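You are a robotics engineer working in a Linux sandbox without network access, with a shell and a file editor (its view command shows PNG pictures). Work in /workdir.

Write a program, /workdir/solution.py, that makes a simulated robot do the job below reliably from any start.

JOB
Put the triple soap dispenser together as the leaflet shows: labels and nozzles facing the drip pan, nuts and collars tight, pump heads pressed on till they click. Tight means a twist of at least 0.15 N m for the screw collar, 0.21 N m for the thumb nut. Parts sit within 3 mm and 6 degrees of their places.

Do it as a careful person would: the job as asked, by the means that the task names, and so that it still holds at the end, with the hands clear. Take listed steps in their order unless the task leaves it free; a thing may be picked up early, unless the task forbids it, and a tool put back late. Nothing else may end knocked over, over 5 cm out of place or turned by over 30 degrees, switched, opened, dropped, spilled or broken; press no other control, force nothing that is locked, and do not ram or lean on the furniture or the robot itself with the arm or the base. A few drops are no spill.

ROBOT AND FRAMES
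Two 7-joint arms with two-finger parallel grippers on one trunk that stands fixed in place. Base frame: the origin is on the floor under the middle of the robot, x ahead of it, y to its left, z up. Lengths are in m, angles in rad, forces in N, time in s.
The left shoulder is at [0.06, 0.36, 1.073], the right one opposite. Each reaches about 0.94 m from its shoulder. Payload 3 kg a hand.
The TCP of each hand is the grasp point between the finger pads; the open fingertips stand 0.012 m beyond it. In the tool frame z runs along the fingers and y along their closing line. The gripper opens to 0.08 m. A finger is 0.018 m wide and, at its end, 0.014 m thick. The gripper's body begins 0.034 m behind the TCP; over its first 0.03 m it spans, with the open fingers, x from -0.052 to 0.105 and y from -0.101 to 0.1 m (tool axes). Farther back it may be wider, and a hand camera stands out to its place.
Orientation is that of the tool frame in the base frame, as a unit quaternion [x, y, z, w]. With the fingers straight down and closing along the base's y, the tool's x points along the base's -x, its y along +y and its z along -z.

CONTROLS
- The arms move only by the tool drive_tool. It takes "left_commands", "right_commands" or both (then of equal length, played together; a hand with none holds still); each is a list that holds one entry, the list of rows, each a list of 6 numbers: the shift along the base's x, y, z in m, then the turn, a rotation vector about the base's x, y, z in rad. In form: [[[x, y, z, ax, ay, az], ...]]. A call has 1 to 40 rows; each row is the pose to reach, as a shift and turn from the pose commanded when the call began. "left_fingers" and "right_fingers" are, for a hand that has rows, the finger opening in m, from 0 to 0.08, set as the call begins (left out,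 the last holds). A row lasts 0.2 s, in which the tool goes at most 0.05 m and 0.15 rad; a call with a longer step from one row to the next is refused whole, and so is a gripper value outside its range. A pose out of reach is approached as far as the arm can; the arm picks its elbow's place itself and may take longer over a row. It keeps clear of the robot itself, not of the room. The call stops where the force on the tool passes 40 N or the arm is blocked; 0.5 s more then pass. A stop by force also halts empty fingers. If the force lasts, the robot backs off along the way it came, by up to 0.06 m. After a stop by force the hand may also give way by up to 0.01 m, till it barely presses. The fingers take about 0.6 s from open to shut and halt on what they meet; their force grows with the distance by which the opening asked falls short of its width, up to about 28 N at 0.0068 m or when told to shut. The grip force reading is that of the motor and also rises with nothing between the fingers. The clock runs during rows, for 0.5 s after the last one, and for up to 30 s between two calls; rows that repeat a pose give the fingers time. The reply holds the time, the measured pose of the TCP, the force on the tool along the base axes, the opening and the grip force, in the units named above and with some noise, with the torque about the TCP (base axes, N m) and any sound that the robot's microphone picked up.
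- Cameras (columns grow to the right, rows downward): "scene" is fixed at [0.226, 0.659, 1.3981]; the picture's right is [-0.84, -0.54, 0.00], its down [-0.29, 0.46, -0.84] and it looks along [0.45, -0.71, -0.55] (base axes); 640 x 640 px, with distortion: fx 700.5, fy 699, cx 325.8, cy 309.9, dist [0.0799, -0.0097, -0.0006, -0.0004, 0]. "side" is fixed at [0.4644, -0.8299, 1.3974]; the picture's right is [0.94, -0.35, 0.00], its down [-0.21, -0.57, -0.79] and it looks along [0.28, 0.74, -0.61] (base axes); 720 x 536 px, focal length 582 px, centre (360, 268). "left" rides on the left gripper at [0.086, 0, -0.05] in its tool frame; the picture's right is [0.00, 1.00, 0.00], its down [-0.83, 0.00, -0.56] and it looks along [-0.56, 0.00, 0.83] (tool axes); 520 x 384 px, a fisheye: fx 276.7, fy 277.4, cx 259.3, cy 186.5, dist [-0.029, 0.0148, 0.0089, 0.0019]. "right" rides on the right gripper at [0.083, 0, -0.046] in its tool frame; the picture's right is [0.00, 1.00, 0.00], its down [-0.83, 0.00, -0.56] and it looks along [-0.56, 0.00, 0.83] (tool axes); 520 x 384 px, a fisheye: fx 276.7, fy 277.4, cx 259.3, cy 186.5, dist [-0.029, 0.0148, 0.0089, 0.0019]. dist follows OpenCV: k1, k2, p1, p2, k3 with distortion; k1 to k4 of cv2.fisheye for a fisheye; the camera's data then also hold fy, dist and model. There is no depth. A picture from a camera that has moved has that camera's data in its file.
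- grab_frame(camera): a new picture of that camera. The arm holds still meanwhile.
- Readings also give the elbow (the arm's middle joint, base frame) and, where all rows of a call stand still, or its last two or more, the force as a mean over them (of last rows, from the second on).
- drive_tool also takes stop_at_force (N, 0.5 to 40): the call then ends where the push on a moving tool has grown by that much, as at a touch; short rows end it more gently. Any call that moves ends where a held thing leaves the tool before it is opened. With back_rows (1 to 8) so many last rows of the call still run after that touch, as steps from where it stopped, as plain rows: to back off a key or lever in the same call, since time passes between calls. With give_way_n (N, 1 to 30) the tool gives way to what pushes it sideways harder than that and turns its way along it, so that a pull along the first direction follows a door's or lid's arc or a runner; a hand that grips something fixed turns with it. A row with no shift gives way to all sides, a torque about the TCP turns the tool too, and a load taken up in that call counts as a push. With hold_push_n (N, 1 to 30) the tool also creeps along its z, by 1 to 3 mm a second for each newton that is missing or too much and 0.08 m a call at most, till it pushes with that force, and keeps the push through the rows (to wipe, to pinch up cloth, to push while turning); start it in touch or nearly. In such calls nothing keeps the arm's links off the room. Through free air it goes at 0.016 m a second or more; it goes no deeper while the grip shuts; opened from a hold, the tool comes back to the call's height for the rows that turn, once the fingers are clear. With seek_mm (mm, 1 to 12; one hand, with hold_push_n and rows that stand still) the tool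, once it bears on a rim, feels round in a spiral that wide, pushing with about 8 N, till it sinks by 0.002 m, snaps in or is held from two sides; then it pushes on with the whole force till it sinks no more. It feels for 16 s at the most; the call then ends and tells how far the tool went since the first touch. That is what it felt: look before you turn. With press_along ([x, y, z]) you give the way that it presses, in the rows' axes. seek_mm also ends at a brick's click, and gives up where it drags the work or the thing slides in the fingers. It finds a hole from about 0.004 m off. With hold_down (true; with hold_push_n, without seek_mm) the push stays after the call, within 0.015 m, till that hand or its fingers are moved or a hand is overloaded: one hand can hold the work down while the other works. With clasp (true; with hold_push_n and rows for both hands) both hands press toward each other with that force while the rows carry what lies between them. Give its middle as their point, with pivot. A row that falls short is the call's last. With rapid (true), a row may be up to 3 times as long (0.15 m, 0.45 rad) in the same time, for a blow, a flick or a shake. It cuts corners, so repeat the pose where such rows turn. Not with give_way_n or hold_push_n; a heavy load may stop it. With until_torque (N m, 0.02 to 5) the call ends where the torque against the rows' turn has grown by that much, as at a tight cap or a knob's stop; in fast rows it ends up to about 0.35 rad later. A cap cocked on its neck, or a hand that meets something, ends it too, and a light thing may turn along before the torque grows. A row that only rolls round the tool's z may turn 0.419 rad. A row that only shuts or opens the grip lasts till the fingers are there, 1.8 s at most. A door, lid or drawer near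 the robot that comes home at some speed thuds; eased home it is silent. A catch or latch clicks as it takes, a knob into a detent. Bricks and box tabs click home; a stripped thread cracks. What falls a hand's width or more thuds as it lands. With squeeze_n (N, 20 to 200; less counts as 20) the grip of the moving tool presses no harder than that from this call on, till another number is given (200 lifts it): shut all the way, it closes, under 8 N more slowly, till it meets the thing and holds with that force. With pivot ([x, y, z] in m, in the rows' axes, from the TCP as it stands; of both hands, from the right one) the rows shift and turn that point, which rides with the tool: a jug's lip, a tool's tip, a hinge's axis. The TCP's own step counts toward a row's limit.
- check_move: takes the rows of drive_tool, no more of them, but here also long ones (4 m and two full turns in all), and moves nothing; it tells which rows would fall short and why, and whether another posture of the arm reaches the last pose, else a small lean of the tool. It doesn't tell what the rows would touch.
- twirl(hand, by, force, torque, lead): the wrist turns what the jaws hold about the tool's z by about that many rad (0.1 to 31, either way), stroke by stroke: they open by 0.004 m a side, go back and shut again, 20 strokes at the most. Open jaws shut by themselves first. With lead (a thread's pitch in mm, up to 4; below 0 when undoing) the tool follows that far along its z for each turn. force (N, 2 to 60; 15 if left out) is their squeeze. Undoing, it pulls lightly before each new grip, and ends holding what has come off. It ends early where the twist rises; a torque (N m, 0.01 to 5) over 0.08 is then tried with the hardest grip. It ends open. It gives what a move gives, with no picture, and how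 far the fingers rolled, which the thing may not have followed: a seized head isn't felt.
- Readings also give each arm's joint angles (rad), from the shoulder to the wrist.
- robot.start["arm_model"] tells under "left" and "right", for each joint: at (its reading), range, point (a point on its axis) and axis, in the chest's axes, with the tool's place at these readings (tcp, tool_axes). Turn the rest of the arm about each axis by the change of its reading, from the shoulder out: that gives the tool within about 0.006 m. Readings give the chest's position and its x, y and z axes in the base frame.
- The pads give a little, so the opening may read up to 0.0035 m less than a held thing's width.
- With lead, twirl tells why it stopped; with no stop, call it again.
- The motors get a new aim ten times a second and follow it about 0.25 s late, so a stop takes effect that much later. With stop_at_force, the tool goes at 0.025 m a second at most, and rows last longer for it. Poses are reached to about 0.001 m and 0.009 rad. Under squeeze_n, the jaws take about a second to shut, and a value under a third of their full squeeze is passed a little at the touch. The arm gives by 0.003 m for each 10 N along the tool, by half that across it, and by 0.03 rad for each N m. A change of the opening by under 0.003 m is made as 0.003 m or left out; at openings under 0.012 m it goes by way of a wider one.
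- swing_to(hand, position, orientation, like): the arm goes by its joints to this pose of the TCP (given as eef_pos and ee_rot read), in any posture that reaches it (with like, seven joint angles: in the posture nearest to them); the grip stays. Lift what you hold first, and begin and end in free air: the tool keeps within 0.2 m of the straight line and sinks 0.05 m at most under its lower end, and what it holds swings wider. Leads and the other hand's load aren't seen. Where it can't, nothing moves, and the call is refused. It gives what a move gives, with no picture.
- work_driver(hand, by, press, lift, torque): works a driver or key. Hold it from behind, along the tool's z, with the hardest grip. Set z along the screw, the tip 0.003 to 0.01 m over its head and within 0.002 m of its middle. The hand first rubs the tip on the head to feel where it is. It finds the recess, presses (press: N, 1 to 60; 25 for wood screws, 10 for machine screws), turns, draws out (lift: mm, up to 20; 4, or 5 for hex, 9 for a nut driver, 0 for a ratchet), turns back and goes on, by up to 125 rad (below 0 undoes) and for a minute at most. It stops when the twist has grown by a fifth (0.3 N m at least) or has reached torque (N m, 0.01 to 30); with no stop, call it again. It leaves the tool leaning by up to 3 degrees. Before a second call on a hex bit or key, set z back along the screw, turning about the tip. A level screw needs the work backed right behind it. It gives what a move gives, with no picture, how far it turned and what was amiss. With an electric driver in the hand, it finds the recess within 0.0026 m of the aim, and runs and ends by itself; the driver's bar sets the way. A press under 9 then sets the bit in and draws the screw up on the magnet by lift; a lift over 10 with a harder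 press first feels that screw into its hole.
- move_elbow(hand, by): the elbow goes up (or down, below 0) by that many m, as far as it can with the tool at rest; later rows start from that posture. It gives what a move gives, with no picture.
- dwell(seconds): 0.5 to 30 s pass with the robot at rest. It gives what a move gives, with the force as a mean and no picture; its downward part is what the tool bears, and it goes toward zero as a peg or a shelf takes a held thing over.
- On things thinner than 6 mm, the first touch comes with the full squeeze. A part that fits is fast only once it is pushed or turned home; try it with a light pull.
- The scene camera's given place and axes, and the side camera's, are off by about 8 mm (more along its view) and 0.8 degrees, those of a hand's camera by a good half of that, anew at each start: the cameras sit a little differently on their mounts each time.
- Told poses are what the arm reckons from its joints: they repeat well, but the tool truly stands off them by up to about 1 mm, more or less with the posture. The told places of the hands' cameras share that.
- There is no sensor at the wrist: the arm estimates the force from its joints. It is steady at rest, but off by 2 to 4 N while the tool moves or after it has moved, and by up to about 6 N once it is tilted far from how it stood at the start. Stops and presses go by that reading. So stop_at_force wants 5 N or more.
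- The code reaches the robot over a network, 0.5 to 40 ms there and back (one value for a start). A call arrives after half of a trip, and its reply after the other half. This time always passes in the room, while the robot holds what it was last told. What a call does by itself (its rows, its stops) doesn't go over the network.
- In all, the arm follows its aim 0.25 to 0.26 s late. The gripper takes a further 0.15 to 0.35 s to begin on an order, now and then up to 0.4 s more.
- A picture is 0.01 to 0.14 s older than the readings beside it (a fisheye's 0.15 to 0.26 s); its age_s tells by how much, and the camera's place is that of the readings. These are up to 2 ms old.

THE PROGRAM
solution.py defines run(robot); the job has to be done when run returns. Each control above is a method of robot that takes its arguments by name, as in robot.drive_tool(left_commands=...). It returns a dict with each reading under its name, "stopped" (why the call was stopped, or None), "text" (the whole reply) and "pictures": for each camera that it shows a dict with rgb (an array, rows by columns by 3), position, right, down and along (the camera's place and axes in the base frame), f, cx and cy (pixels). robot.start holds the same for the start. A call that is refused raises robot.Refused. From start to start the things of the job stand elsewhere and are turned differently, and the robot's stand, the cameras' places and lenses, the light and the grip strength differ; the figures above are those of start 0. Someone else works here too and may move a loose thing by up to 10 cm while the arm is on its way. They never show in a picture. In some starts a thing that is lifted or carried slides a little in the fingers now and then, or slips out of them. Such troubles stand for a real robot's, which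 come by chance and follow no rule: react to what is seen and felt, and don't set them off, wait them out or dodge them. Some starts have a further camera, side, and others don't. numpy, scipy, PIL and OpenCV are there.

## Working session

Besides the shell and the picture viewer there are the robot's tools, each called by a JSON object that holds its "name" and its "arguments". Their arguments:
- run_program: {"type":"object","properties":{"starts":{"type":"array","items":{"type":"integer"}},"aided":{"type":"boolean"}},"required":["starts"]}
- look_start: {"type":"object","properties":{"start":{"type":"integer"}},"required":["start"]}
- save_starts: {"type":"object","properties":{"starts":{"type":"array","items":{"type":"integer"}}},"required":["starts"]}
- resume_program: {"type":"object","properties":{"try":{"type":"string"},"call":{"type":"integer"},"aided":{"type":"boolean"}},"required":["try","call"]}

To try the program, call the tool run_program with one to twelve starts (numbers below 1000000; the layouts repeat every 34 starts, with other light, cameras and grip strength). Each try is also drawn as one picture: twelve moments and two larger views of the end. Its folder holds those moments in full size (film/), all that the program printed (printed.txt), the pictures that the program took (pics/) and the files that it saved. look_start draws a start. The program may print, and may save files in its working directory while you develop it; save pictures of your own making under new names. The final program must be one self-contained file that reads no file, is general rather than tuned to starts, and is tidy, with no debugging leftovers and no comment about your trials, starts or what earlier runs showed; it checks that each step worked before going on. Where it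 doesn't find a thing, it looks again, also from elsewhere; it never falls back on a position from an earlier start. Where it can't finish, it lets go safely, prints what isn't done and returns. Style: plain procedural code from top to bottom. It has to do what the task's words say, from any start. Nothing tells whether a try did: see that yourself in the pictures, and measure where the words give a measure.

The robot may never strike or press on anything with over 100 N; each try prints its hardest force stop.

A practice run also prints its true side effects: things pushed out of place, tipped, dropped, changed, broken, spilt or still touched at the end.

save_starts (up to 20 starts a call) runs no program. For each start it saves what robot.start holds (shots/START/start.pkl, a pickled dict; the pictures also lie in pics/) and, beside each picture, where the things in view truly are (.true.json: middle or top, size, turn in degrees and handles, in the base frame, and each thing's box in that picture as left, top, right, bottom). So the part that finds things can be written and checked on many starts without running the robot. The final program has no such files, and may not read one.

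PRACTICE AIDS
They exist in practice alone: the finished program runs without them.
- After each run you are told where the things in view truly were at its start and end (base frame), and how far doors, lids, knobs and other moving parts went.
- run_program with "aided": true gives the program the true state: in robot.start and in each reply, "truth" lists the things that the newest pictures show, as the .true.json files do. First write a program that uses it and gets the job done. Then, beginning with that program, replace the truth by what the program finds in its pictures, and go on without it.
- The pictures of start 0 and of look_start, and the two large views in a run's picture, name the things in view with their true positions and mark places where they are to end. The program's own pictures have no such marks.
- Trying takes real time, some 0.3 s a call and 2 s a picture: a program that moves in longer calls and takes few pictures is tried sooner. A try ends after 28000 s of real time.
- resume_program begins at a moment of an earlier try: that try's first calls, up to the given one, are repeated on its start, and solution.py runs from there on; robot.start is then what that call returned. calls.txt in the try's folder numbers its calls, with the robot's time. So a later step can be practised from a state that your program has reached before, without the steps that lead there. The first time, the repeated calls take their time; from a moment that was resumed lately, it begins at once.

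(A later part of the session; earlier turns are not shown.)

```bash
cd /workdir && cat src/a_head.py src/b_move.py src/c_shapes.py
```

```text
"""Assembles the triple soap dispenser with two arms, guided by the hand cameras."""
import functools
import itertools

import cv2
import numpy as np
from scipy.optimize import least_squares
from scipy.spatial.transform import Rotation

HANDS = ('left', 'right')
SHOULDER = {'left': np.array([0.06, 0.36, 1.073]), 'right': np.array([0.06, -0.36, 1.073])}
SIDE = {'left': 1, 'right': -1}
LONGEST_STRETCH = 0.714
UP = np.array([0.0, 0.0, 1.0])

state = {}


# ---------------------------------------------------------------- poses

def turn(axis, angle):
    return Rotation.from_rotvec(np.asarray(axis, float) * angle).as_matrix()


def pose(position=(0, 0, 0), rotation=None):
    matrix = np.eye(4)
    matrix[:3, 3] = position
    if rotation is not None:
        matrix[:3, :3] = rotation
    return matrix


def shifted(matrix, shift):
    return pose(shift) @ matrix


def nudged(matrix, step):
    """The pose after a shift and a turn, both given in its own axes."""
    return matrix @ pose(step[:3], Rotation.from_rotvec(step[3:]).as_matrix())


def apply(matrix, points):
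    return points @ matrix[:3, :3].T + matrix[:3, 3]


def gap(a, b):
    """Distance and angle between two poses."""
    cosine = (np.trace(a[:3, :3].T @ b[:3, :3]) - 1) / 2
    return np.linalg.norm(a[:3, 3] - b[:3, 3]), np.arccos(np.clip(cosine, -1, 1))


def unit(vectors):
    return vectors / (np.linalg.norm(vectors, axis=-1, keepdims=True) + 1e-12)


def downward(yaw=0.0, lean=0.0):
    """Tool axes with the fingers down; at yaw 0 the camera is on the robot's side, and lean lowers it."""
    return turn(UP, yaw) @ turn((0, 1, 0), -lean) @ np.diag([-1.0, 1.0, -1.0])


# ---------------------------------------------------------------- arms

def call(control, **arguments):
    reply = getattr(state['robot'], control)(**arguments)
    state['readings'].update(reply)
    return reply


def tool_pose(hand):
    readings = state['readings']
    return pose(readings[hand + '_eef_pos'], Rotation.from_quat(readings[hand + '_ee_rot']).as_matrix())


def opening(hand):
    return state['readings'][hand + '_width']


def wrist_point(hand, tools):
    """Where the forearm ends when the hand is at these poses."""
    along = tools[..., :3, 2]
    flange = tools[..., :3, 3] - 0.207 * along
    inward = SHOULDER[hand] - flange
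    return flange + 0.088 * unit(inward - along * np.sum(inward * along, axis=-1, keepdims=True))


def wrist_roll(hand, tools):
    """The last joint's angle, about, counted from the middle of its range."""
    seen = np.einsum('...ij,...i->...j', tools[..., :3, :3], SHOULDER[hand] - tools[..., :3, 3])
    angle = np.arctan2(seen[..., 1], seen[..., 0]) + SIDE[hand] * np.pi / 4
    return (angle + np.pi) % (2 * np.pi) - np.pi


def stretch(hand, tools):
    return np.linalg.norm(wrist_point(hand, tools) - SHOULDER[hand], axis=-1)


def in_reach(hand, tools):
    return (stretch(hand, tools) < LONGEST_STRETCH) & (abs(wrist_roll(hand, tools)) < 2.7)


def between(hand, start, end, step, angle_step=0.14):
    """Poses on the straight way from start to end; the wrist rolls the way its range allows."""
    axis = np.cross(start[:3, 2], end[:3, 2])
    swing = np.arctan2(np.linalg.norm(axis), start[:3, 2] @ end[:3, 2])
    rest = (turn(unit(axis), swing) @ start[:3, :3]).T @ end[:3, :3]
    roll = np.arctan2(rest[1, 0], rest[0, 0])
    roll += 2 * np.pi * round((wrist_roll(hand, start) - wrist_roll(hand, end) - roll) / (2 * np.pi))
    count = int(max(1, np.ceil(gap(start, end)[0] / step), np.ceil(np.hypot(roll, swing) / angle_step)))
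    return [pose(start[:3, 3] + part * (end[:3, 3] - start[:3, 3]),
                 turn(unit(axis), swing * part) @ start[:3, :3] @ turn(UP, roll * part))
            for part in np.arange(1, count + 1) / count]


def as_rows(start, poses):
    return [[*map(float, p[:3, 3] - start[:3, 3]),
             *map(float, Rotation.from_matrix(p[:3, :3] @ start[:3, :3].T).as_rotvec())] for p in poses]


def forget_aim(hand):
    """After a touch the commanded pose is unknown; it is learnt again from the next free moves."""
    state['aim'][hand] = tool_pose(hand)
    state['free moves'][hand] = 0


def move(hand, *targets, step=0.045, angle_step=0.14, fingers=None, **options):
    """Drives the hand through the targets. Returns why it was stopped, or None."""
    poses = []
    for start, end in zip((state['aim'][hand], *targets), targets):
        poses += between(hand, start, end, step, angle_step)
    if fingers is not None:
        options[hand + '_fingers'] = float(fingers)
    for first in range(0, len(poses), 20):
        chunk = poses[first:first + 20]
        reply = call('drive_tool', **{hand + '_commands': [as_rows(state['aim'][hand], chunk)]}, **options)
        state['aim'][hand] = chunk[-1]
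        if reply['stopped']:
            forget_aim(hand)
            return reply['stopped']
    state['free moves'][hand] += 1
    miss = np.linalg.inv(targets[-1]) @ tool_pose(hand)
    trust = 1.0 if gap(np.eye(4), miss)[0] > 0.002 else max(0.25, 1 / state['free moves'][hand])
    state['aim'][hand] = nudged(targets[-1], trust * np.r_[miss[:3, 3], Rotation.from_matrix(miss[:3, :3]).as_rotvec()])
    return None


# ---------------------------------------------------------------- shapes
# A solid is [centre x, y, z, half size x, y, z, round]; round ones are cylinders along z.
# A shape's 'solids' hide and collide; its 'outline' holds the edges that show well in a picture.

def box(x, y, z):
    ranges = np.array([r if np.ndim(r) else (-r, r) for r in (x, y, z)], float)
    return [*ranges.mean(1), *(np.ptp(ranges, axis=1) / 2), 0]


def cylinder(radius, z, x=0.0, y=0.0):
    return [x, y, np.mean(z), radius, radius, np.ptp(z) / 2, 1]


def top_of(solid):
    return [*solid[:2], solid[2] + solid[5], *solid[3:5], 0, solid[6]]


def ring(radius, z, y=0.0):
    return cylinder(radius, (z, z), y=y)


def shape(outlined, plain=(), marks=()):
    return dict(outline=np.array([*outlined, *marks]), solids=np.array([*outlined, *plain]))


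TABLE_HEIGHT = 0.74
MAT_THICKNESS = 0.009
POCKETS = {'shampoo': 0.07, 'conditioner': 0.0, 'body wash': -0.07}
POSTS = (-0.13, 0.13)
RACK_HOLES = [(x, -0.223, 0.104) for x in (-0.111, -0.045, 0.021)]
PEGS = [(x, -0.29) for x in (-0.115, -0.025, 0.065)] + [(x, -0.35) for x in (-0.045, 0.045)]
MAT = box((-0.2045, 0.1135), 0.379, (-MAT_THICKNESS, 0))
TABLE = box((-0.245, 0.4), 0.6, (-0.04, -MAT_THICKNESS))
LEAFLET = [box((0.138 + 0.575 * z, 0.4), 0.26, (z, z + 0.03)) for z in np.arange(-0.01, 0.26, 0.03)]
CLOTHS = [box((0.16, 0.4), 0.55, (-MAT_THICKNESS, 0.025)), box((0.2, 0.4), 0.55, (0.025, 0.08))]
PLATE = box((-0.095, 0.035), 0.15, (0, 0.0115))
BLOCK = box(0.031, 0.105, (0.0135, 0.034))
SUPPORTS = [*[box((-0.185, -0.135), (y - 0.0035, y + 0.0035), (0, 0.01)) for y in (-0.169, -0.059)],
            *[box((0.058, 0.108), (y - 0.0035, y + 0.0035), (0, 0.012)) for y in (-0.1, 0.1)]]
RACK = box((-0.146, 0.055), (-0.241, -0.205), (0.097, 0.1045))
PAN = box(0.0248, 0.0952, (0, 0.0177))
GRATE = box(0.0198, 0.0902, (0, 0.0105))
TAB = box(0.0026, 0.012, (0.01, 0.028))
BAR = box(0.0222, 0.1452, (0, 0.0061))

# The station's frame lies on the mat under the middle pocket, with x away from the drip pan.
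# A part's frame lies under its middle, with the label or nozzle toward -x.
SHAPES = {
    'station': shape(
        [BLOCK, RACK, *[cylinder(0.006, (0.0125, 0.105), y=y) for y in POSTS],
         *[cylinder(0.0035, (0.105, 0.1257), y=y) for y in POSTS]],
        [PLATE, *SUPPORTS, *[cylinder(0.0035, (0, 0.008), x, y) for x, y in PEGS],
         *[box((x, x + 0.01), (-0.241, -0.205), (0, 0.097)) for x in (-0.146, 0.045)]],
        [top_of(PLATE), top_of(MAT)]),
    'room': shape([], [MAT, TABLE, *CLOTHS, *LEAFLET]),
    'pan': shape([PAN], marks=[box(0.0222, 0.0926, (0.0177, 0.0177))]),
    'grate': shape([], [GRATE, TAB], [top_of(GRATE), top_of(TAB), *[box(0.0162, (y - 0.003, y + 0.003), (0.0105, 0.0105)) for y in (-0.055, 0.055)],
                                      box(0.0163, 0.0847, (0.0105, 0.0105))]),
    'flask': shape([box(0.0234, 0.0234, (0, 0.0912)), cylinder(0.0128, (0.093, 0.1163))], marks=[ring(0.0091, 0.116)]),
    'bar': shape([], [BAR], [top_of(BAR), *[ring(0.0139, 0.0061, y) for y in POCKETS.values()], *[ring(0.0038, 0.0061, y) for y in POSTS]]),
    'nut': shape([cylinder(0.0139, (0.007, 0.0175))], [cylinder(0.008, (0, 0.007))], [ring(0.0041, 0.0172)]),
    'pump': shape([cylinder(0.0074, (-0.027, 0)), cylinder(0.0127, (0, 0.003)), cylinder(0.0069, (0.003, 0.0185)),
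                   cylinder(0.0038, (0.0185, 0.03)), cylinder(0.0022, (-0.1, -0.037))]),
    'collar': shape([cylinder(0.0179, (0, 0.017))], marks=[ring(0.007, 0.0175)]),
    'head': shape([cylinder(0.01, (0, 0.016)), cylinder(0.012, (0.0163, 0.0195)), box((-0.0517, -0.012), 0.0042, (0.014, 0.0195))],
                  [cylinder(0.0025, (0.01, 0.014), x=-0.047)]),
}


def finger_solids(width):
    return np.array([box(x, sorted((side * (width / 2 + inner), side * (width / 2 + outer))), z)
                     for side in (1, -1) for x, inner, outer, z in
                     ((0.009, 0, 0.0145, (-0.008, 0.012)), (0.01, 0.002, 0.021, (-0.02, -0.008)),
                      (0.011, 0.006, 0.028, (-0.034, -0.02)))])


HAND_SOLIDS = np.array([box(0.021, 0.101, (-0.06, -0.034)), box(0.032, 0.101, (-0.112, -0.06)),
                        box((-0.053, -0.02), 0.015, (-0.087, -0.042)), box((0.02, 0.112), 0.014, (-0.085, -0.045)),
                        cylinder(0.046, (-0.25, -0.112))])


def distance_to(solids, points):
    """Distance of each point from the nearest solid, below zero inside."""
    offset = abs(points[:, None] - solids[:, :3])
    is_round = solids[:, 6] > 0
    offset[:, is_round, 0] = np.hypot(offset[:, is_round, 0], offset[:, is_round, 1])
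    offset[:, is_round, 1] = 0
    beyond = offset - solids[:, 3:6]
    return (np.linalg.norm(np.maximum(beyond, 0), axis=2) + np.minimum(beyond.max(2), 0)).min(1)


def hidden_by(solids, points, eye):
    """Tells for each point whether a solid lies between it and the eye."""
    start = points[:, None] - solids[:, :3]
    ray = (eye - points)[:, None] + 1e-9
    half = solids[:, 3:6] - 0.0004
    a, b = (-half - start) / ray, (half - start) / ray
    near, far = np.minimum(a, b).max(2), np.maximum(a, b).min(2)
    flat = np.sum(ray[..., :2] ** 2, axis=2)
    middle = -np.sum(start[..., :2] * ray[..., :2], axis=2) / flat
    chord = middle ** 2 - (np.sum(start[..., :2] ** 2, axis=2) - half[:, 0] ** 2) / flat
    reach = np.where(solids[:, 6] > 0, np.sign(chord) * np.sqrt(abs(chord)), np.inf)
    return (np.maximum(np.maximum(near, middle - reach), 0) < np.minimum(np.minimum(far, middle + reach), 1)).any(1)


def line_samples(a, b, spacing):
    length = np.linalg.norm(b - a)
    count = int(np.clip(length / spacing, 1, 24))
    return np.c_[a + (b - a) * (np.arange(count)[:, None] + 0.5) / count, np.tile((b - a) / length, (count, 1))]


def ring_samples(x, y, z, radius, spacing):
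    angles = np.linspace(0, 2 * np.pi, int(max(8, 2 * np.pi * radius / spacing)), endpoint=False)
    cos, sin = np.cos(angles), np.sin(angles)
    return np.c_[x + radius * cos, y + radius * sin, z + 0 * cos, -sin, cos, 0 * cos]


def edge_samples(kind, eye, spacing):
    """Points and tangents on the edges of a shape as seen from the eye, all in its own frame."""
    samples = []
    for solid in SHAPES[kind]['outline']:
        centre, half = solid[:3], solid[3:6]
        if solid[6] and not half[2]:
            samples.append(ring_samples(*centre, half[0], spacing))
        elif solid[6]:
            samples += [ring_samples(*centre[:2], centre[2] + end * half[2], half[0], spacing) for end in (1, -1)]
            toward = eye[:2] - centre[:2]
            for side in (1, -1):
                angle = np.arctan2(toward[1], toward[0]) + side * np.arccos(min(1, half[0] / np.linalg.norm(toward)))
                rim = centre + half[0] * np.array([np.cos(angle), np.sin(angle), 0])
                samples.append(line_samples(rim - half * UP, rim + half * UP, spacing))
        else:
            for axis, first, second in itertools.product(range(3), (1, -1), (1, -1)):
                a, b = (np.roll((end, first, second), axis) for end in (-0.92, 0.92))
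                if half[2] or a[2] == 1:
                    samples.append(line_samples(centre + half * a, centre + half * b, spacing))
    return np.vstack(samples)



def surface_points(solids, spacing):
    """Points all over the outside of the solids."""
    parts = []
    for solid in solids:
        axes = [np.linspace(-1, 1, 1 + int(np.ceil(2 * half / spacing))) for half in solid[3:6]]
        points = np.stack(np.meshgrid(*axes), axis=-1).reshape(-1, 3)
        points = points[abs(points).max(1) == 1]
        if solid[6]:
            points[:, :2] = unit(points[:, :2]) * abs(points[:, :2]).max(1, keepdims=True)
        parts.append(solid[:3] + points * solid[3:6])
    points = np.vstack(parts)
    return points[distance_to(solids, points) > -1e-4]


SKIN = {kind: surface_points(SHAPES[kind]['solids'], 0.004) for kind in SHAPES if kind not in ('station', 'room')}


def middle(thing):
    return apply(thing['pose'], SHAPES[thing['kind']]['solids'][0, :3])
```

```bash
cd /workdir && cat src/d_camera.py src/e_find.py
```

```text
# ---------------------------------------------------------------- cameras

def make_view(hand, picture, tool, width):
    u, _, v = np.linalg.svd(np.column_stack([picture['right'], picture['down'], picture['along']]))
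    return dict(hand=hand, tool=tool, width=width, told=pose(picture['position'], u @ v), rgb=np.asarray(picture['rgb']),
                focal=np.array([picture['f'], picture['fy']]), centre=np.array([picture['cx'], picture['cy']]),
                lens=np.r_[picture['dist'][::-1], 1.0],
                smooth=cv2.GaussianBlur(np.sqrt(np.asarray(picture['rgb'], np.float32) + 10), (0, 0), 0.7))


def camera_pose(view, mount=None):
    return nudged(view['told'], state['mount'][view['hand']] if mount is None else mount)


def project(view, points, mount=None):
    camera = camera_pose(view, mount)
    local = (points - camera[:3, 3]) @ camera[:3, :3]
    radius = np.hypot(local[..., 0], local[..., 1]) + 1e-12
    angle = np.arctan2(radius, local[..., 2])
    return view['centre'] + view['focal'] * local[..., :2] * (angle * np.polyval(view['lens'], angle ** 2) / radius)[..., None]


def sight_lines(view, pixels, mount=None):
    flat = (pixels - view['centre']) / view['focal']
    angle = radius = np.linalg.norm(flat, axis=1) + 1e-12
    for _ in range(8):
        angle = radius / np.polyval(view['lens'], angle ** 2)
    return np.c_[flat * (np.sin(angle) / radius)[:, None], np.cos(angle)] @ camera_pose(view, mount)[:3, :3].T


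def sample(image, pixels, how=cv2.INTER_LINEAR):
    """The image's values at an array of pixels with two leading axes."""
    pixels = pixels.astype(np.float32)
    return cv2.remap(image, pixels[..., 0], pixels[..., 1], how)


def in_frame(view, pixels):
    height, width = view['rgb'].shape[:2]
    u, v = pixels[..., 0], pixels[..., 1]
    return (u > 6) & (u < width - 7) & (v > 6) & (v < 0.88 * height) & (np.hypot(u - width / 2, v - height / 2) < 0.57 * width)


def visible(view, points, things):
    """Tells for each point whether it is in the picture and not behind the fingers or one of the things."""
    eye = camera_pose(view)[:3, 3]
    seen = in_frame(view, project(view, points))
    fingers = finger_solids(view['width']) + [0, 0, 0, 0.002, 0.0015, 0.002, 0]
    for solids, place in [(fingers, view['tool'])] + [(SHAPES[t['kind']]['solids'], t['pose']) for t in things]:
        inverse = np.linalg.inv(place)
        seen[seen] = ~hidden_by(solids, apply(inverse, points[seen]), apply(inverse, eye))
    return seen


def calibrate_by_features(views):
    """How the camera sits on its mount, from features that several of its pictures share."""
    sift = cv2.SIFT_create(1200, contrastThreshold=0.02)
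    features = []
    for view in views:
        grey = cv2.resize(cv2.cvtColor(view['rgb'], cv2.COLOR_RGB2GRAY), None, fx=2, fy=2, interpolation=cv2.INTER_CUBIC)
        points, descriptors = sift.detectAndCompute(grey, None)
        features.append(((np.array([p.pt for p in points]) + 0.25) / 2 - 0.5, descriptors))
    pairs = []
    for i, j in itertools.combinations(range(len(views)), 2):
        matches = [m for m, other in cv2.BFMatcher().knnMatch(features[i][1], features[j][1], k=2)
                   if m.distance < 0.65 * other.distance]
        a, b = features[i][0][[m.queryIdx for m in matches]], features[j][0][[m.trainIdx for m in matches]]
        moved = np.linalg.norm(a - b, axis=1) > 3
        if moved.sum() > 3:
            pairs.append((views[i], views[j], a[moved], b[moved]))

    def misfit(mount):
        errors = [mount / MOUNT_SPREAD]
        for one, other, a, b in pairs:
            baseline = camera_pose(other, mount)[:3, 3] - camera_pose(one, mount)[:3, 3]
            first, second = sight_lines(one, a, mount), sight_lines(other, b, mount)
            normals = np.cross(baseline, first), np.cross(baseline, second)
            errors.append(one['focal'][0] * np.sum(first * normals[1], axis=1) / np.linalg.norm(np.hstack(normals), axis=1))
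        return np.concatenate(errors)

    mount = np.zeros(6)
    for scale in (3, 1, 0.4):
        mount = least_squares(misfit, mount, loss='cauchy', f_scale=scale, x_scale=0.001).x
    return mount


MOUNT_SPREAD = np.array([0.005, 0.005, 0.008, 0.01, 0.01, 0.01])


# ---------------------------------------------------------------- fitting shapes to edges

def visible_edges(view, thing, others):
    """Points on the thing's edges that the picture should show: in its own frame, as pixels, and their normals."""
    place, eye = thing['pose'], camera_pose(view)[:3, 3]
    spacing = max(0.002, 0.018 * np.linalg.norm(eye - place[:3, 3]))
    samples = edge_samples(thing['kind'], apply(np.linalg.inv(place), eye), spacing)
    samples = samples[visible(view, apply(place, samples[:, :3]), [thing, *others])]
    pixels = project(view, apply(place, samples[:, :3]))
    tangent = unit(project(view, apply(place, samples[:, :3] + 1e-4 * samples[:, 3:])) - pixels)
    return samples[:, :3], pixels, tangent[:, ::-1] * (-1, 1)


def edge_field(view):
    """Each pixel's edge as a vector at twice the angle of its normal, up to 1 long on the edge's crest."""
    if 'field' not in view:
        across, down = (cv2.Sobel(view['smooth'], -1, *order, scale=0.125) for order in ((1, 0), (0, 1)))
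        field = np.stack([np.sum(across ** 2 - down ** 2, axis=2), np.sum(2 * across * down, axis=2)], axis=-1)
        view['field'] = field / (cv2.dilate(np.linalg.norm(field, axis=2), np.ones((5, 5)))[..., None] + 0.1)
    return view['field']


def align(thing, views, others, spread, frame):
    """Tries many steps within the spread and returns the one that lays the thing's edges best on the pictures'."""
    edges = [visible_edges(view, thing, others) for view in views]
    count = max(25, sum(len(points) for points, _, _ in edges))
    steps = np.zeros((30, 6))
    for blur, shrink in ((3, 1.2), (2, 0.5), (1.3, 0.25), (0.8, 0.12), (0.5, 0.06)):
        tried = np.repeat(np.vstack([steps, np.zeros((4, 6))]), 30, axis=0)
        steps = np.vstack([steps, tried + shrink * spread * state['random'].normal(size=tried.shape)])
        scores = -0.006 * np.sum((steps / spread) ** 2, axis=1)
        for view, (points, _, normals) in zip(views, edges):
            if len(points):
                local = apply(np.linalg.inv(frame) @ thing['pose'], points)
                moved = local @ Rotation.from_rotvec(-steps[:, 3:]).as_matrix() + steps[:, None, :3]
                field = sample(cv2.GaussianBlur(edge_field(view), (0, 0), blur), project(view, apply(frame, moved)))
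                doubled = np.c_[normals[:, 0] ** 2 - normals[:, 1] ** 2, 2 * normals[:, 0] * normals[:, 1]]
                scores += np.hypot(1, blur) * np.sum(field * doubled, axis=(1, 2)) / count
        steps = steps[np.argsort(-scores)[:30]]
    return steps[0]


def match_edges(view, thing, others, reach):
    """Looks across each visible model edge for the picture's edge.

    Returns the model points, the pixels found, the edges' normals and how many points were tried."""
    points, pixels, normal = visible_edges(view, thing, others)
    if not len(points):
        return points, pixels, normal, 0
    tangent = normal[:, ::-1] * (1, -1)
    offsets = np.arange(-reach - 1, reach + 1.01, 0.25)
    across = pixels[:, None] + offsets[:, None] * normal[:, None]
    profile = sum(sample(view['smooth'], across + side * tangent[:, None], cv2.INTER_CUBIC) for side in (-1.2, 0, 1.2)) / 3
    slope = np.linalg.norm(profile[:, 4:] - profile[:, :-4], axis=2)
    before, here, after = slope[:, :-2], slope[:, 1:-1], slope[:, 2:]
    offsets = offsets[3:-3]
    merit = np.sqrt(here) * np.exp(-0.5 * (offsets / reach) ** 2) * ((here >= before) & (here >= after) & (here > 0.3))
    best = np.arange(len(merit)), merit.argmax(1)
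    found = merit[best] > 0
    fine = 0.125 * (before[best] - after[best]) / np.minimum(before[best] - 2 * here[best] + after[best], -1e-6)
    targets = pixels + (offsets[best[1]] + fine)[:, None] * normal
    return points[found], targets[found], normal[found], len(points)


def fit(thing, views, others, spread, reaches=None, frame=None, with_mount=False):
    """Moves a thing so that its edges lie on those in the pictures. Returns the share of edges that agree.

    The spread tells how far it may be off along and about the axes of the frame (the base's, if none is given)."""
    anchor = thing['pose']
    if frame is None:
        frame = pose(middle(thing))
    offset = np.linalg.inv(frame) @ anchor
    mount = state['mount'][views[0]['hand']]
    spread = np.r_[spread, MOUNT_SPREAD / 4] if with_mount else np.array(spread)
    step = np.zeros(len(spread))
    if reaches is None:
        step, reaches = align(thing, views, others, spread, frame), (2, 1.5, 1.5)
        thing['pose'] = nudged(frame, step) @ offset
    for reach in reaches:
        matches = [match_edges(view, thing, others, reach) for view in views]

        def misfit(values):
            place = nudged(frame, values[:6]) @ offset
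            return np.concatenate([
                np.sum((project(view, apply(place, points), mount + values[6:] if with_mount else None) - targets) * normals, axis=1)
                for view, (points, targets, normals, _) in zip(views, matches)])

        errors = misfit(step)
        slopes = np.column_stack([(misfit(step + 1e-5 * e) - errors) / 1e-5 for e in np.eye(len(step))])
        change = np.zeros(len(step))
        for scale in (reach, reach / 2, reach / 3, reach / 3):
            weights = 1 / (1 + ((errors + slopes @ change) / scale) ** 2) * min(1, 60 / max(1, len(errors)))
            change = -np.linalg.solve(slopes.T * weights @ slopes + np.diag(spread ** -2.0),
                                      slopes.T * weights @ errors + step / spread ** 2)
        step += change
        thing['pose'] = nudged(frame, step[:6]) @ offset
        if with_mount:
            state['mount'][views[0]['hand']] = mount + step[6:]
    return np.sum(abs(misfit(step)) < 0.7) / max(25, sum(match[3] for match in matches))


def refit(thing, views, others, spread, frame=None):
    """Fits a thing close to where it is thought to be, or farther off if the pictures clearly agree better there."""
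    far = dict(thing)
    share = fit(thing, views, others, 0.4 * np.array(spread), (2.5, 2, 1.5), frame)
    far_share = fit(far, views, others, spread, None, frame)
    if far_share > share + 0.08:
        thing['pose'], share = far['pose'], far_share
    return share


# ---------------------------------------------------------------- finding things

# Colours as log(red / green) and log(blue / green), counted from the mat's.
TINTS = {'mat': (0, 0), 'wood': (0.37, -0.31), 'grey': (0.21, -0.04), 'cloth': (0.95, 0.05),
         'shampoo': (0.66, -0.63), 'conditioner': (0.45, 0.04), 'body wash': (-0.22, -0.44)}
# How bright the grey parts are, as the log of their ratio to the mat.
TONES = {'pan': (0, 9), 'pump': (-0.1, 9), 'grate': (-9, 0.35), 'nut': (-9, 0.15), 'head': (-9, 0.15)}
CELL = 0.002
CELLS = np.stack(np.meshgrid(np.arange(0.5, 0.96, CELL), np.arange(-0.8, 0.8, CELL), [0.0], indexing='ij'), axis=-1)[:, :, 0]

# The ways a part can rest, as turns about its x and y in degrees, and the turn about the vertical after which it repeats.
RESTS = {'flask': [(0, 0, 90), (0, 90, 360)],
         'pan': [(0, 0, 180)],
         'grate': [(0, 0, 180)],
         'bar': [(0, 0, 180)],
         'collar': [(0, 0, 1)],
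         'nut': [(0, 0, 1)],
         'head': [(0, 0, 360)],
         'pump': [(0, 84, 360)]}


def tints_of(colours, hand):
    logs = np.log((colours + np.float32(8)) / (state['mat colour'][hand] + 8))
    return logs[..., ::2] - logs[..., 1:2], logs[..., 1]


def learn_mat_colour(view):
    """The mat is the bluest large area on the table."""
    pixels = project(view, CELLS[30:180:3, 200:600:3] + TABLE_HEIGHT * UP)
    colours = sample(view['rgb'], pixels)[in_frame(view, pixels)] + 1.0
    blueness = np.log(colours[:, 2] / colours[:, 0])
    state['mat colour'][view['hand']] = np.median(colours[abs(blueness - np.percentile(blueness, 80)) < 0.08], axis=0)


def likeness(view, thing):
    """An image that tells how well each pixel's colour suits the thing."""
    if 'classes' not in view:
        tints, view['tones'] = tints_of(cv2.GaussianBlur(view['rgb'], (0, 0), 0.8), view['hand'])
        nearest = np.argmin([np.sum((tints - np.float32(tint)) ** 2, axis=2) for tint in TINTS.values()], axis=0)
        view['classes'] = {name: nearest == i for i, name in enumerate(TINTS)}
    grey, tones = view['classes']['grey'], view['tones']
    if thing['kind'] == 'flask':
        return np.float32(view['classes'][thing['name']] + 0.7 * grey)
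    in_own_shadow = view['tool'][2, 3] < TABLE_HEIGHT + 0.15
    low, high = (-9, 9) if in_own_shadow else TONES.get(thing['kind'], (-9, 9))
    return np.float32((grey | (tones < -1.2)) & (tones > low) & (tones < high))


def uncovered(view, things):
    """An image that is 1 where the picture shows neither the fingers nor one of the things."""
    image = np.ones(view['rgb'].shape[:2], np.uint8)
    fingers = finger_solids(view['width']) + [0, 0, 0, 0.003, 0.003, 0.003, 0]
    camera = camera_pose(view)
    for solids, place in [(fingers, view['tool'])] + [(SHAPES[t['kind']]['solids'], t['pose']) for t in things]:
        for solid in solids:
            points = apply(place, surface_points(solid[None], max(solid[3:6]) / 2))
            points = points[unit(points - camera[:3, 3]) @ camera[:3, 2] > 0.2]
            if len(points):
                cv2.fillConvexPoly(image, cv2.convexHull(np.int32(project(view, points).round())), 0)
    return cv2.erode(image, np.ones((3, 3)))


def ground_height(points, grounds=(MAT, *SUPPORTS)):
    station = state['station']['pose']
    local = apply(np.linalg.inv(station), points)
    heights = [np.where((abs(local[..., :2] - solid[:2]) < solid[3:5]).all(-1), solid[2] + solid[5], -MAT_THICKNESS) for solid in grounds]
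    return station[2, 3] + np.max(heights, axis=0)


TIPPINGS = Rotation.from_rotvec([(x, y, 0) for x in range(-20, 21) for y in range(-20, 21) if np.hypot(x, y) < 21], degrees=True).as_matrix()


def turned_about(place, centre, rotation):
    return pose(centre, rotation) @ shifted(place, -centre)


def set_down(part):
    """The pose in which the part comes to rest on the ground below it, tipping a little if it must."""
    centre = middle(part)
    skin = apply(part['pose'], SKIN[part['kind']])
    heights = np.max(ground_height(skin) - TIPPINGS[:, 2] @ (skin - centre).T, axis=1)
    best = np.argmin(heights + 0.004 * np.arccos(TIPPINGS[:, 2, 2]) ** 2)
    return shifted(turned_about(part['pose'], centre, TIPPINGS[best]), (heights[best] - centre[2]) * UP)


def occupancy(thing, views, masks, points):
    """For each point of a level grid, how far the pictures agree that the thing's colour is there."""
    total, weight = np.zeros(points.shape[:2]), np.zeros(points.shape[:2])
    for view, mask in zip(views, masks):
        pixels = project(view, points)
        distance = np.linalg.norm(points - camera_pose(view)[:3, 3], axis=2)
        counts = in_frame(view, pixels) * sample(mask, pixels, cv2.INTER_NEAREST) * (distance < 0.55) / distance ** 2
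        total += counts * sample(likeness(view, thing), pixels)
        weight += counts
    return np.float32(((total + 0.5) / (weight + 1)) ** 2)


def best_matches(occupied, solids, rotation, height, yaws, count):
    """Where the cut through the solids at that height suits the occupied cells best: score, cell and rotation."""
    size = int((np.max(np.linalg.norm(abs(solids[:, :3]) + solids[:, 3:6], axis=1)) + 0.012) / CELL)
    steps = np.arange(-size, size + 1) * CELL
    plane = np.stack(np.meshgrid(steps, steps, [height], indexing='ij'), axis=-1).reshape(-1, 3)
    scores = []
    for yaw in yaws:
        depth = distance_to(solids, plane @ turn(UP, yaw) @ rotation).reshape(len(steps), -1)
        inside = depth < 0.0005
        around = cv2.dilate(np.uint8(inside), cv2.getStructuringElement(cv2.MORPH_ELLIPSE, (9, 9))) & ~inside
        scores.append(cv2.filter2D(occupied, -1, np.float32(inside / inside.sum() - around / around.sum())))
    best = np.max(scores, axis=0)
    peaks = np.argwhere(best == cv2.dilate(best, np.ones((9, 9))))
    peaks = sorted(map(tuple, peaks), key=lambda cell: -best[cell])[:count]
    return [(best[cell], cell, turn(UP, yaws[np.argmax([score[cell] for score in scores])]) @ rotation) for cell in peaks]


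def find_station(views):
    station = dict(kind='station', name='base')
    occupied = occupancy(station, views, [uncovered(view, []) for view in views], CELLS + (TABLE_HEIGHT + 0.02) * UP)
    found = []
    for _, cell, rotation in best_matches(occupied, np.array([PLATE]), np.eye(3), 0.01, np.radians(range(-21, 22, 3)), 3):
        place = pose(CELLS[cell] + (TABLE_HEIGHT + MAT_THICKNESS) * UP, rotation)
        trial = dict(station, pose=place)
        share = fit(trial, views, [], (0.01, 0.01, 0.01, 0.002, 0.002, 0.05), (8, 6, 4, 3, 2, 1.5))
        found.append((share, trial))
    return max(found, key=lambda entry: entry[0])


def best_views(thing, views, others, count=4):
    """The pictures that show most of the thing from close by."""
    skin = apply(thing['pose'], SKIN[thing['kind']][::7])
    worth = [np.mean(visible(view, skin, others)) ** 2 / np.linalg.norm(camera_pose(view)[:3, 3] - middle(thing)) for view in views]
    return [views[i] for i in np.argsort(worth)[::-1][:count] if worth[i] >= 0.2 * max(worth)]


def coloured_share(thing, views, others):
    """How much of what the pictures should show of the thing has its colour."""
    skin = apply(thing['pose'], SKIN[thing['kind']])
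    values = [sample(likeness(view, thing), project(view, skin)[None])[0, visible(view, skin, others)] for view in views]
    return np.sum(np.concatenate(values)) / max(1, sum(map(len, values)))


def search(part, views, others):
    """Looks for a part that rests on the table or the mat. Returns the best score and the pose that has it."""
    kind = part['kind']
    masks = [uncovered(view, others) for view in views]
    local = apply(np.linalg.inv(state['station']['pose']), CELLS)
    on_table = (abs(local[..., 1]) < 0.6) & (local[..., 0] > -0.255) & (local[..., 0] < 0.15)
    ground, guesses = ground_height(CELLS, [MAT]), []
    for about_x, about_y, period in RESTS[kind]:
        rotation = turn((0, 1, 0), np.radians(about_y)) @ turn((1, 0, 0), np.radians(about_x))
        heights = SKIN[kind] @ rotation[2]
        cut = np.clip(np.percentile(heights, 70), heights.min() + 0.004, heights.min() + 0.03)
        levels = (0.01, 0.7 * np.ptp(heights)) if kind == 'flask' else (cut - heights.min(),)
        occupied = on_table * np.min([occupancy(part, views, masks, CELLS + (ground + level)[..., None] * UP) for level in levels], axis=0)
        step = 4 if kind in ('bar', 'pan', 'grate', 'pump') else 10
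        guesses += best_matches(occupied, SHAPES[kind]['solids'], rotation, cut, np.radians(range(0, period, step)), 3)
    best = max(score for score, _, _ in guesses)
    trials = [dict(part, pose=pose(CELLS[cell], rotation)) for score, cell, rotation in guesses if score >= best - 0.4 * abs(best)]
    for trial in trials:
        trial['pose'] = set_down(trial)
        chosen = best_views(trial, views, others)
        slide_onto_colour(trial, chosen, others)
        settle(trial, chosen, others, (5, 4, 3))
    return polish(max(trials, key=lambda trial: trial['score']), views, others)


def slide_onto_colour(part, views, others):
    """Shifts and turns a part over the ground until the pictures show its colour all over it."""
    centre = middle(part)
    skin = apply(part['pose'], state['random'].choice(SKIN[part['kind']], 200))
    seen = [skin[visible(view, skin, others)] - centre for view in views]
    images = [cv2.GaussianBlur(likeness(view, part), (0, 0), 1.5) for view in views]
    best, spread = np.zeros(3), np.array([0.01, 0.01, 0.028 / np.max(np.linalg.norm((skin - centre)[:, :2], axis=1))])
    for shrink in (1, 0.6, 0.3, 0.15):
        steps = best + shrink * spread * np.vstack([np.zeros(3), state['random'].uniform(-1, 1, (400, 3))])
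        turns = Rotation.from_rotvec(-steps[:, 2:] * UP).as_matrix()
        scores = sum(sample(image, project(view, points @ turns + centre + (steps * (1, 1, 0))[:, None])).sum(1)
                     for view, image, points in zip(views, images, seen) if len(points))
        best = steps[np.argmax(scores)]
    part['pose'] = shifted(turned_about(part['pose'], centre, turn(UP, best[2])), best * (1, 1, 0))
    part['pose'] = set_down(part)


def levelling(rotation):
    """The turn that sets the most upright of the rotation's axes exactly upright, and its angle."""
    axis = rotation[:, np.argmax(abs(rotation[2]))]
    error = np.cross(axis, np.sign(axis[2]) * UP)
    angle = np.arcsin(np.linalg.norm(error))
    return turn(unit(error), angle), angle


def settle(part, views, others, reaches):
    """Fits a resting part's pose from a rough one and scores it by its edges and its colour."""
    tilt = 0.02 if part['kind'] in ('pan', 'nut', 'collar') else 0.07
    fit(part, views, others, (0.005, 0.005, 0.003, tilt, tilt, 0.15), reaches)
    level, angle = levelling(part['pose'][:3, :3])
    if angle < 0.07:
        part['pose'], tilt = turned_about(part['pose'], middle(part), level), 0.001
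    share = fit(part, views, others, (0.002, 0.002, 0.002, tilt, tilt, 0.1), (2, 1.5))
    part['score'] = share * coloured_share(part, views, others)


def polish(part, views, others):
    """Fits the part again from poses near its own and returns the best fit."""
    views = best_views(part, views, others)
    settle(part, views, others, (3,))
    for attempt in range(24):
        if part['score'] > (0.6 if attempt < 6 else 0.45):
            break
        step = state['random'].normal(size=6) * (0.003, 0.003, 0.002, 0.12, 0.12, 0.15)
        trial = dict(part, pose=shifted(turned_about(part['pose'], middle(part), turn(step[3:], 1)), step[:3]))
        if attempt % 2 == 0 or attempt < 6 and part['kind'] == 'pan':
            trial['pose'] = set_down(trial)
        settle(trial, views, others, (5, 4, 3))
        if trial['score'] > part['score'] + 0.02:
            part = trial
    return part


def read_label(flask, views):
    """Turns the flask's frame so that its label lies toward -x, as far as the faces seen so far tell."""
    patches = np.array([[(-0.0242, y, z) for y in np.linspace(-0.013, 0.013, 9) for z in np.linspace(*span, 4)]
                        for span in ((0.036, 0.062), (0.072, 0.077))])
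    faces, sureness = flask['faces'], flask['sureness']
    for face, view in itertools.product(range(4), views):
        place = flask['pose'] @ pose(rotation=turn(UP, face * np.pi / 2))
        points = apply(place, patches)
        toward = camera_pose(view)[:3, 3] - points[0].mean(0)
        facing = unit(toward) @ -place[:3, 0]
        worth = facing / max(0.15, np.linalg.norm(toward))
        seen = visible(view, points.reshape(-1, 3), obstacles(flask)).reshape(2, -1)
        if facing > 0.2 and seen.mean(1).min() > 0.5 and worth > sureness[face]:
            likeness(view, flask)
            tones, grey = (sample(np.float32(image), project(view, points)) for image in (view['tones'], view['classes']['grey']))
            faces[face] = tones[0, seen[0]].mean() - tones[1, seen[1]].mean() + 0.3 * grey[0, seen[0]].mean()
            sureness[face] = worth
    best = int(np.argmax(faces))
    flask.update(pose=flask['pose'] @ pose(rotation=turn(UP, best * np.pi / 2)), faces=np.roll(faces, -best), sureness=np.roll(sureness, -best))


def forget_label(flask):
    flask.update(faces=np.full(4, 0.45), sureness=np.zeros(4))


def label_is_known(flask):
    return flask['faces'][0] > 0.45 or np.count_nonzero(flask['sureness']) == 3
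```

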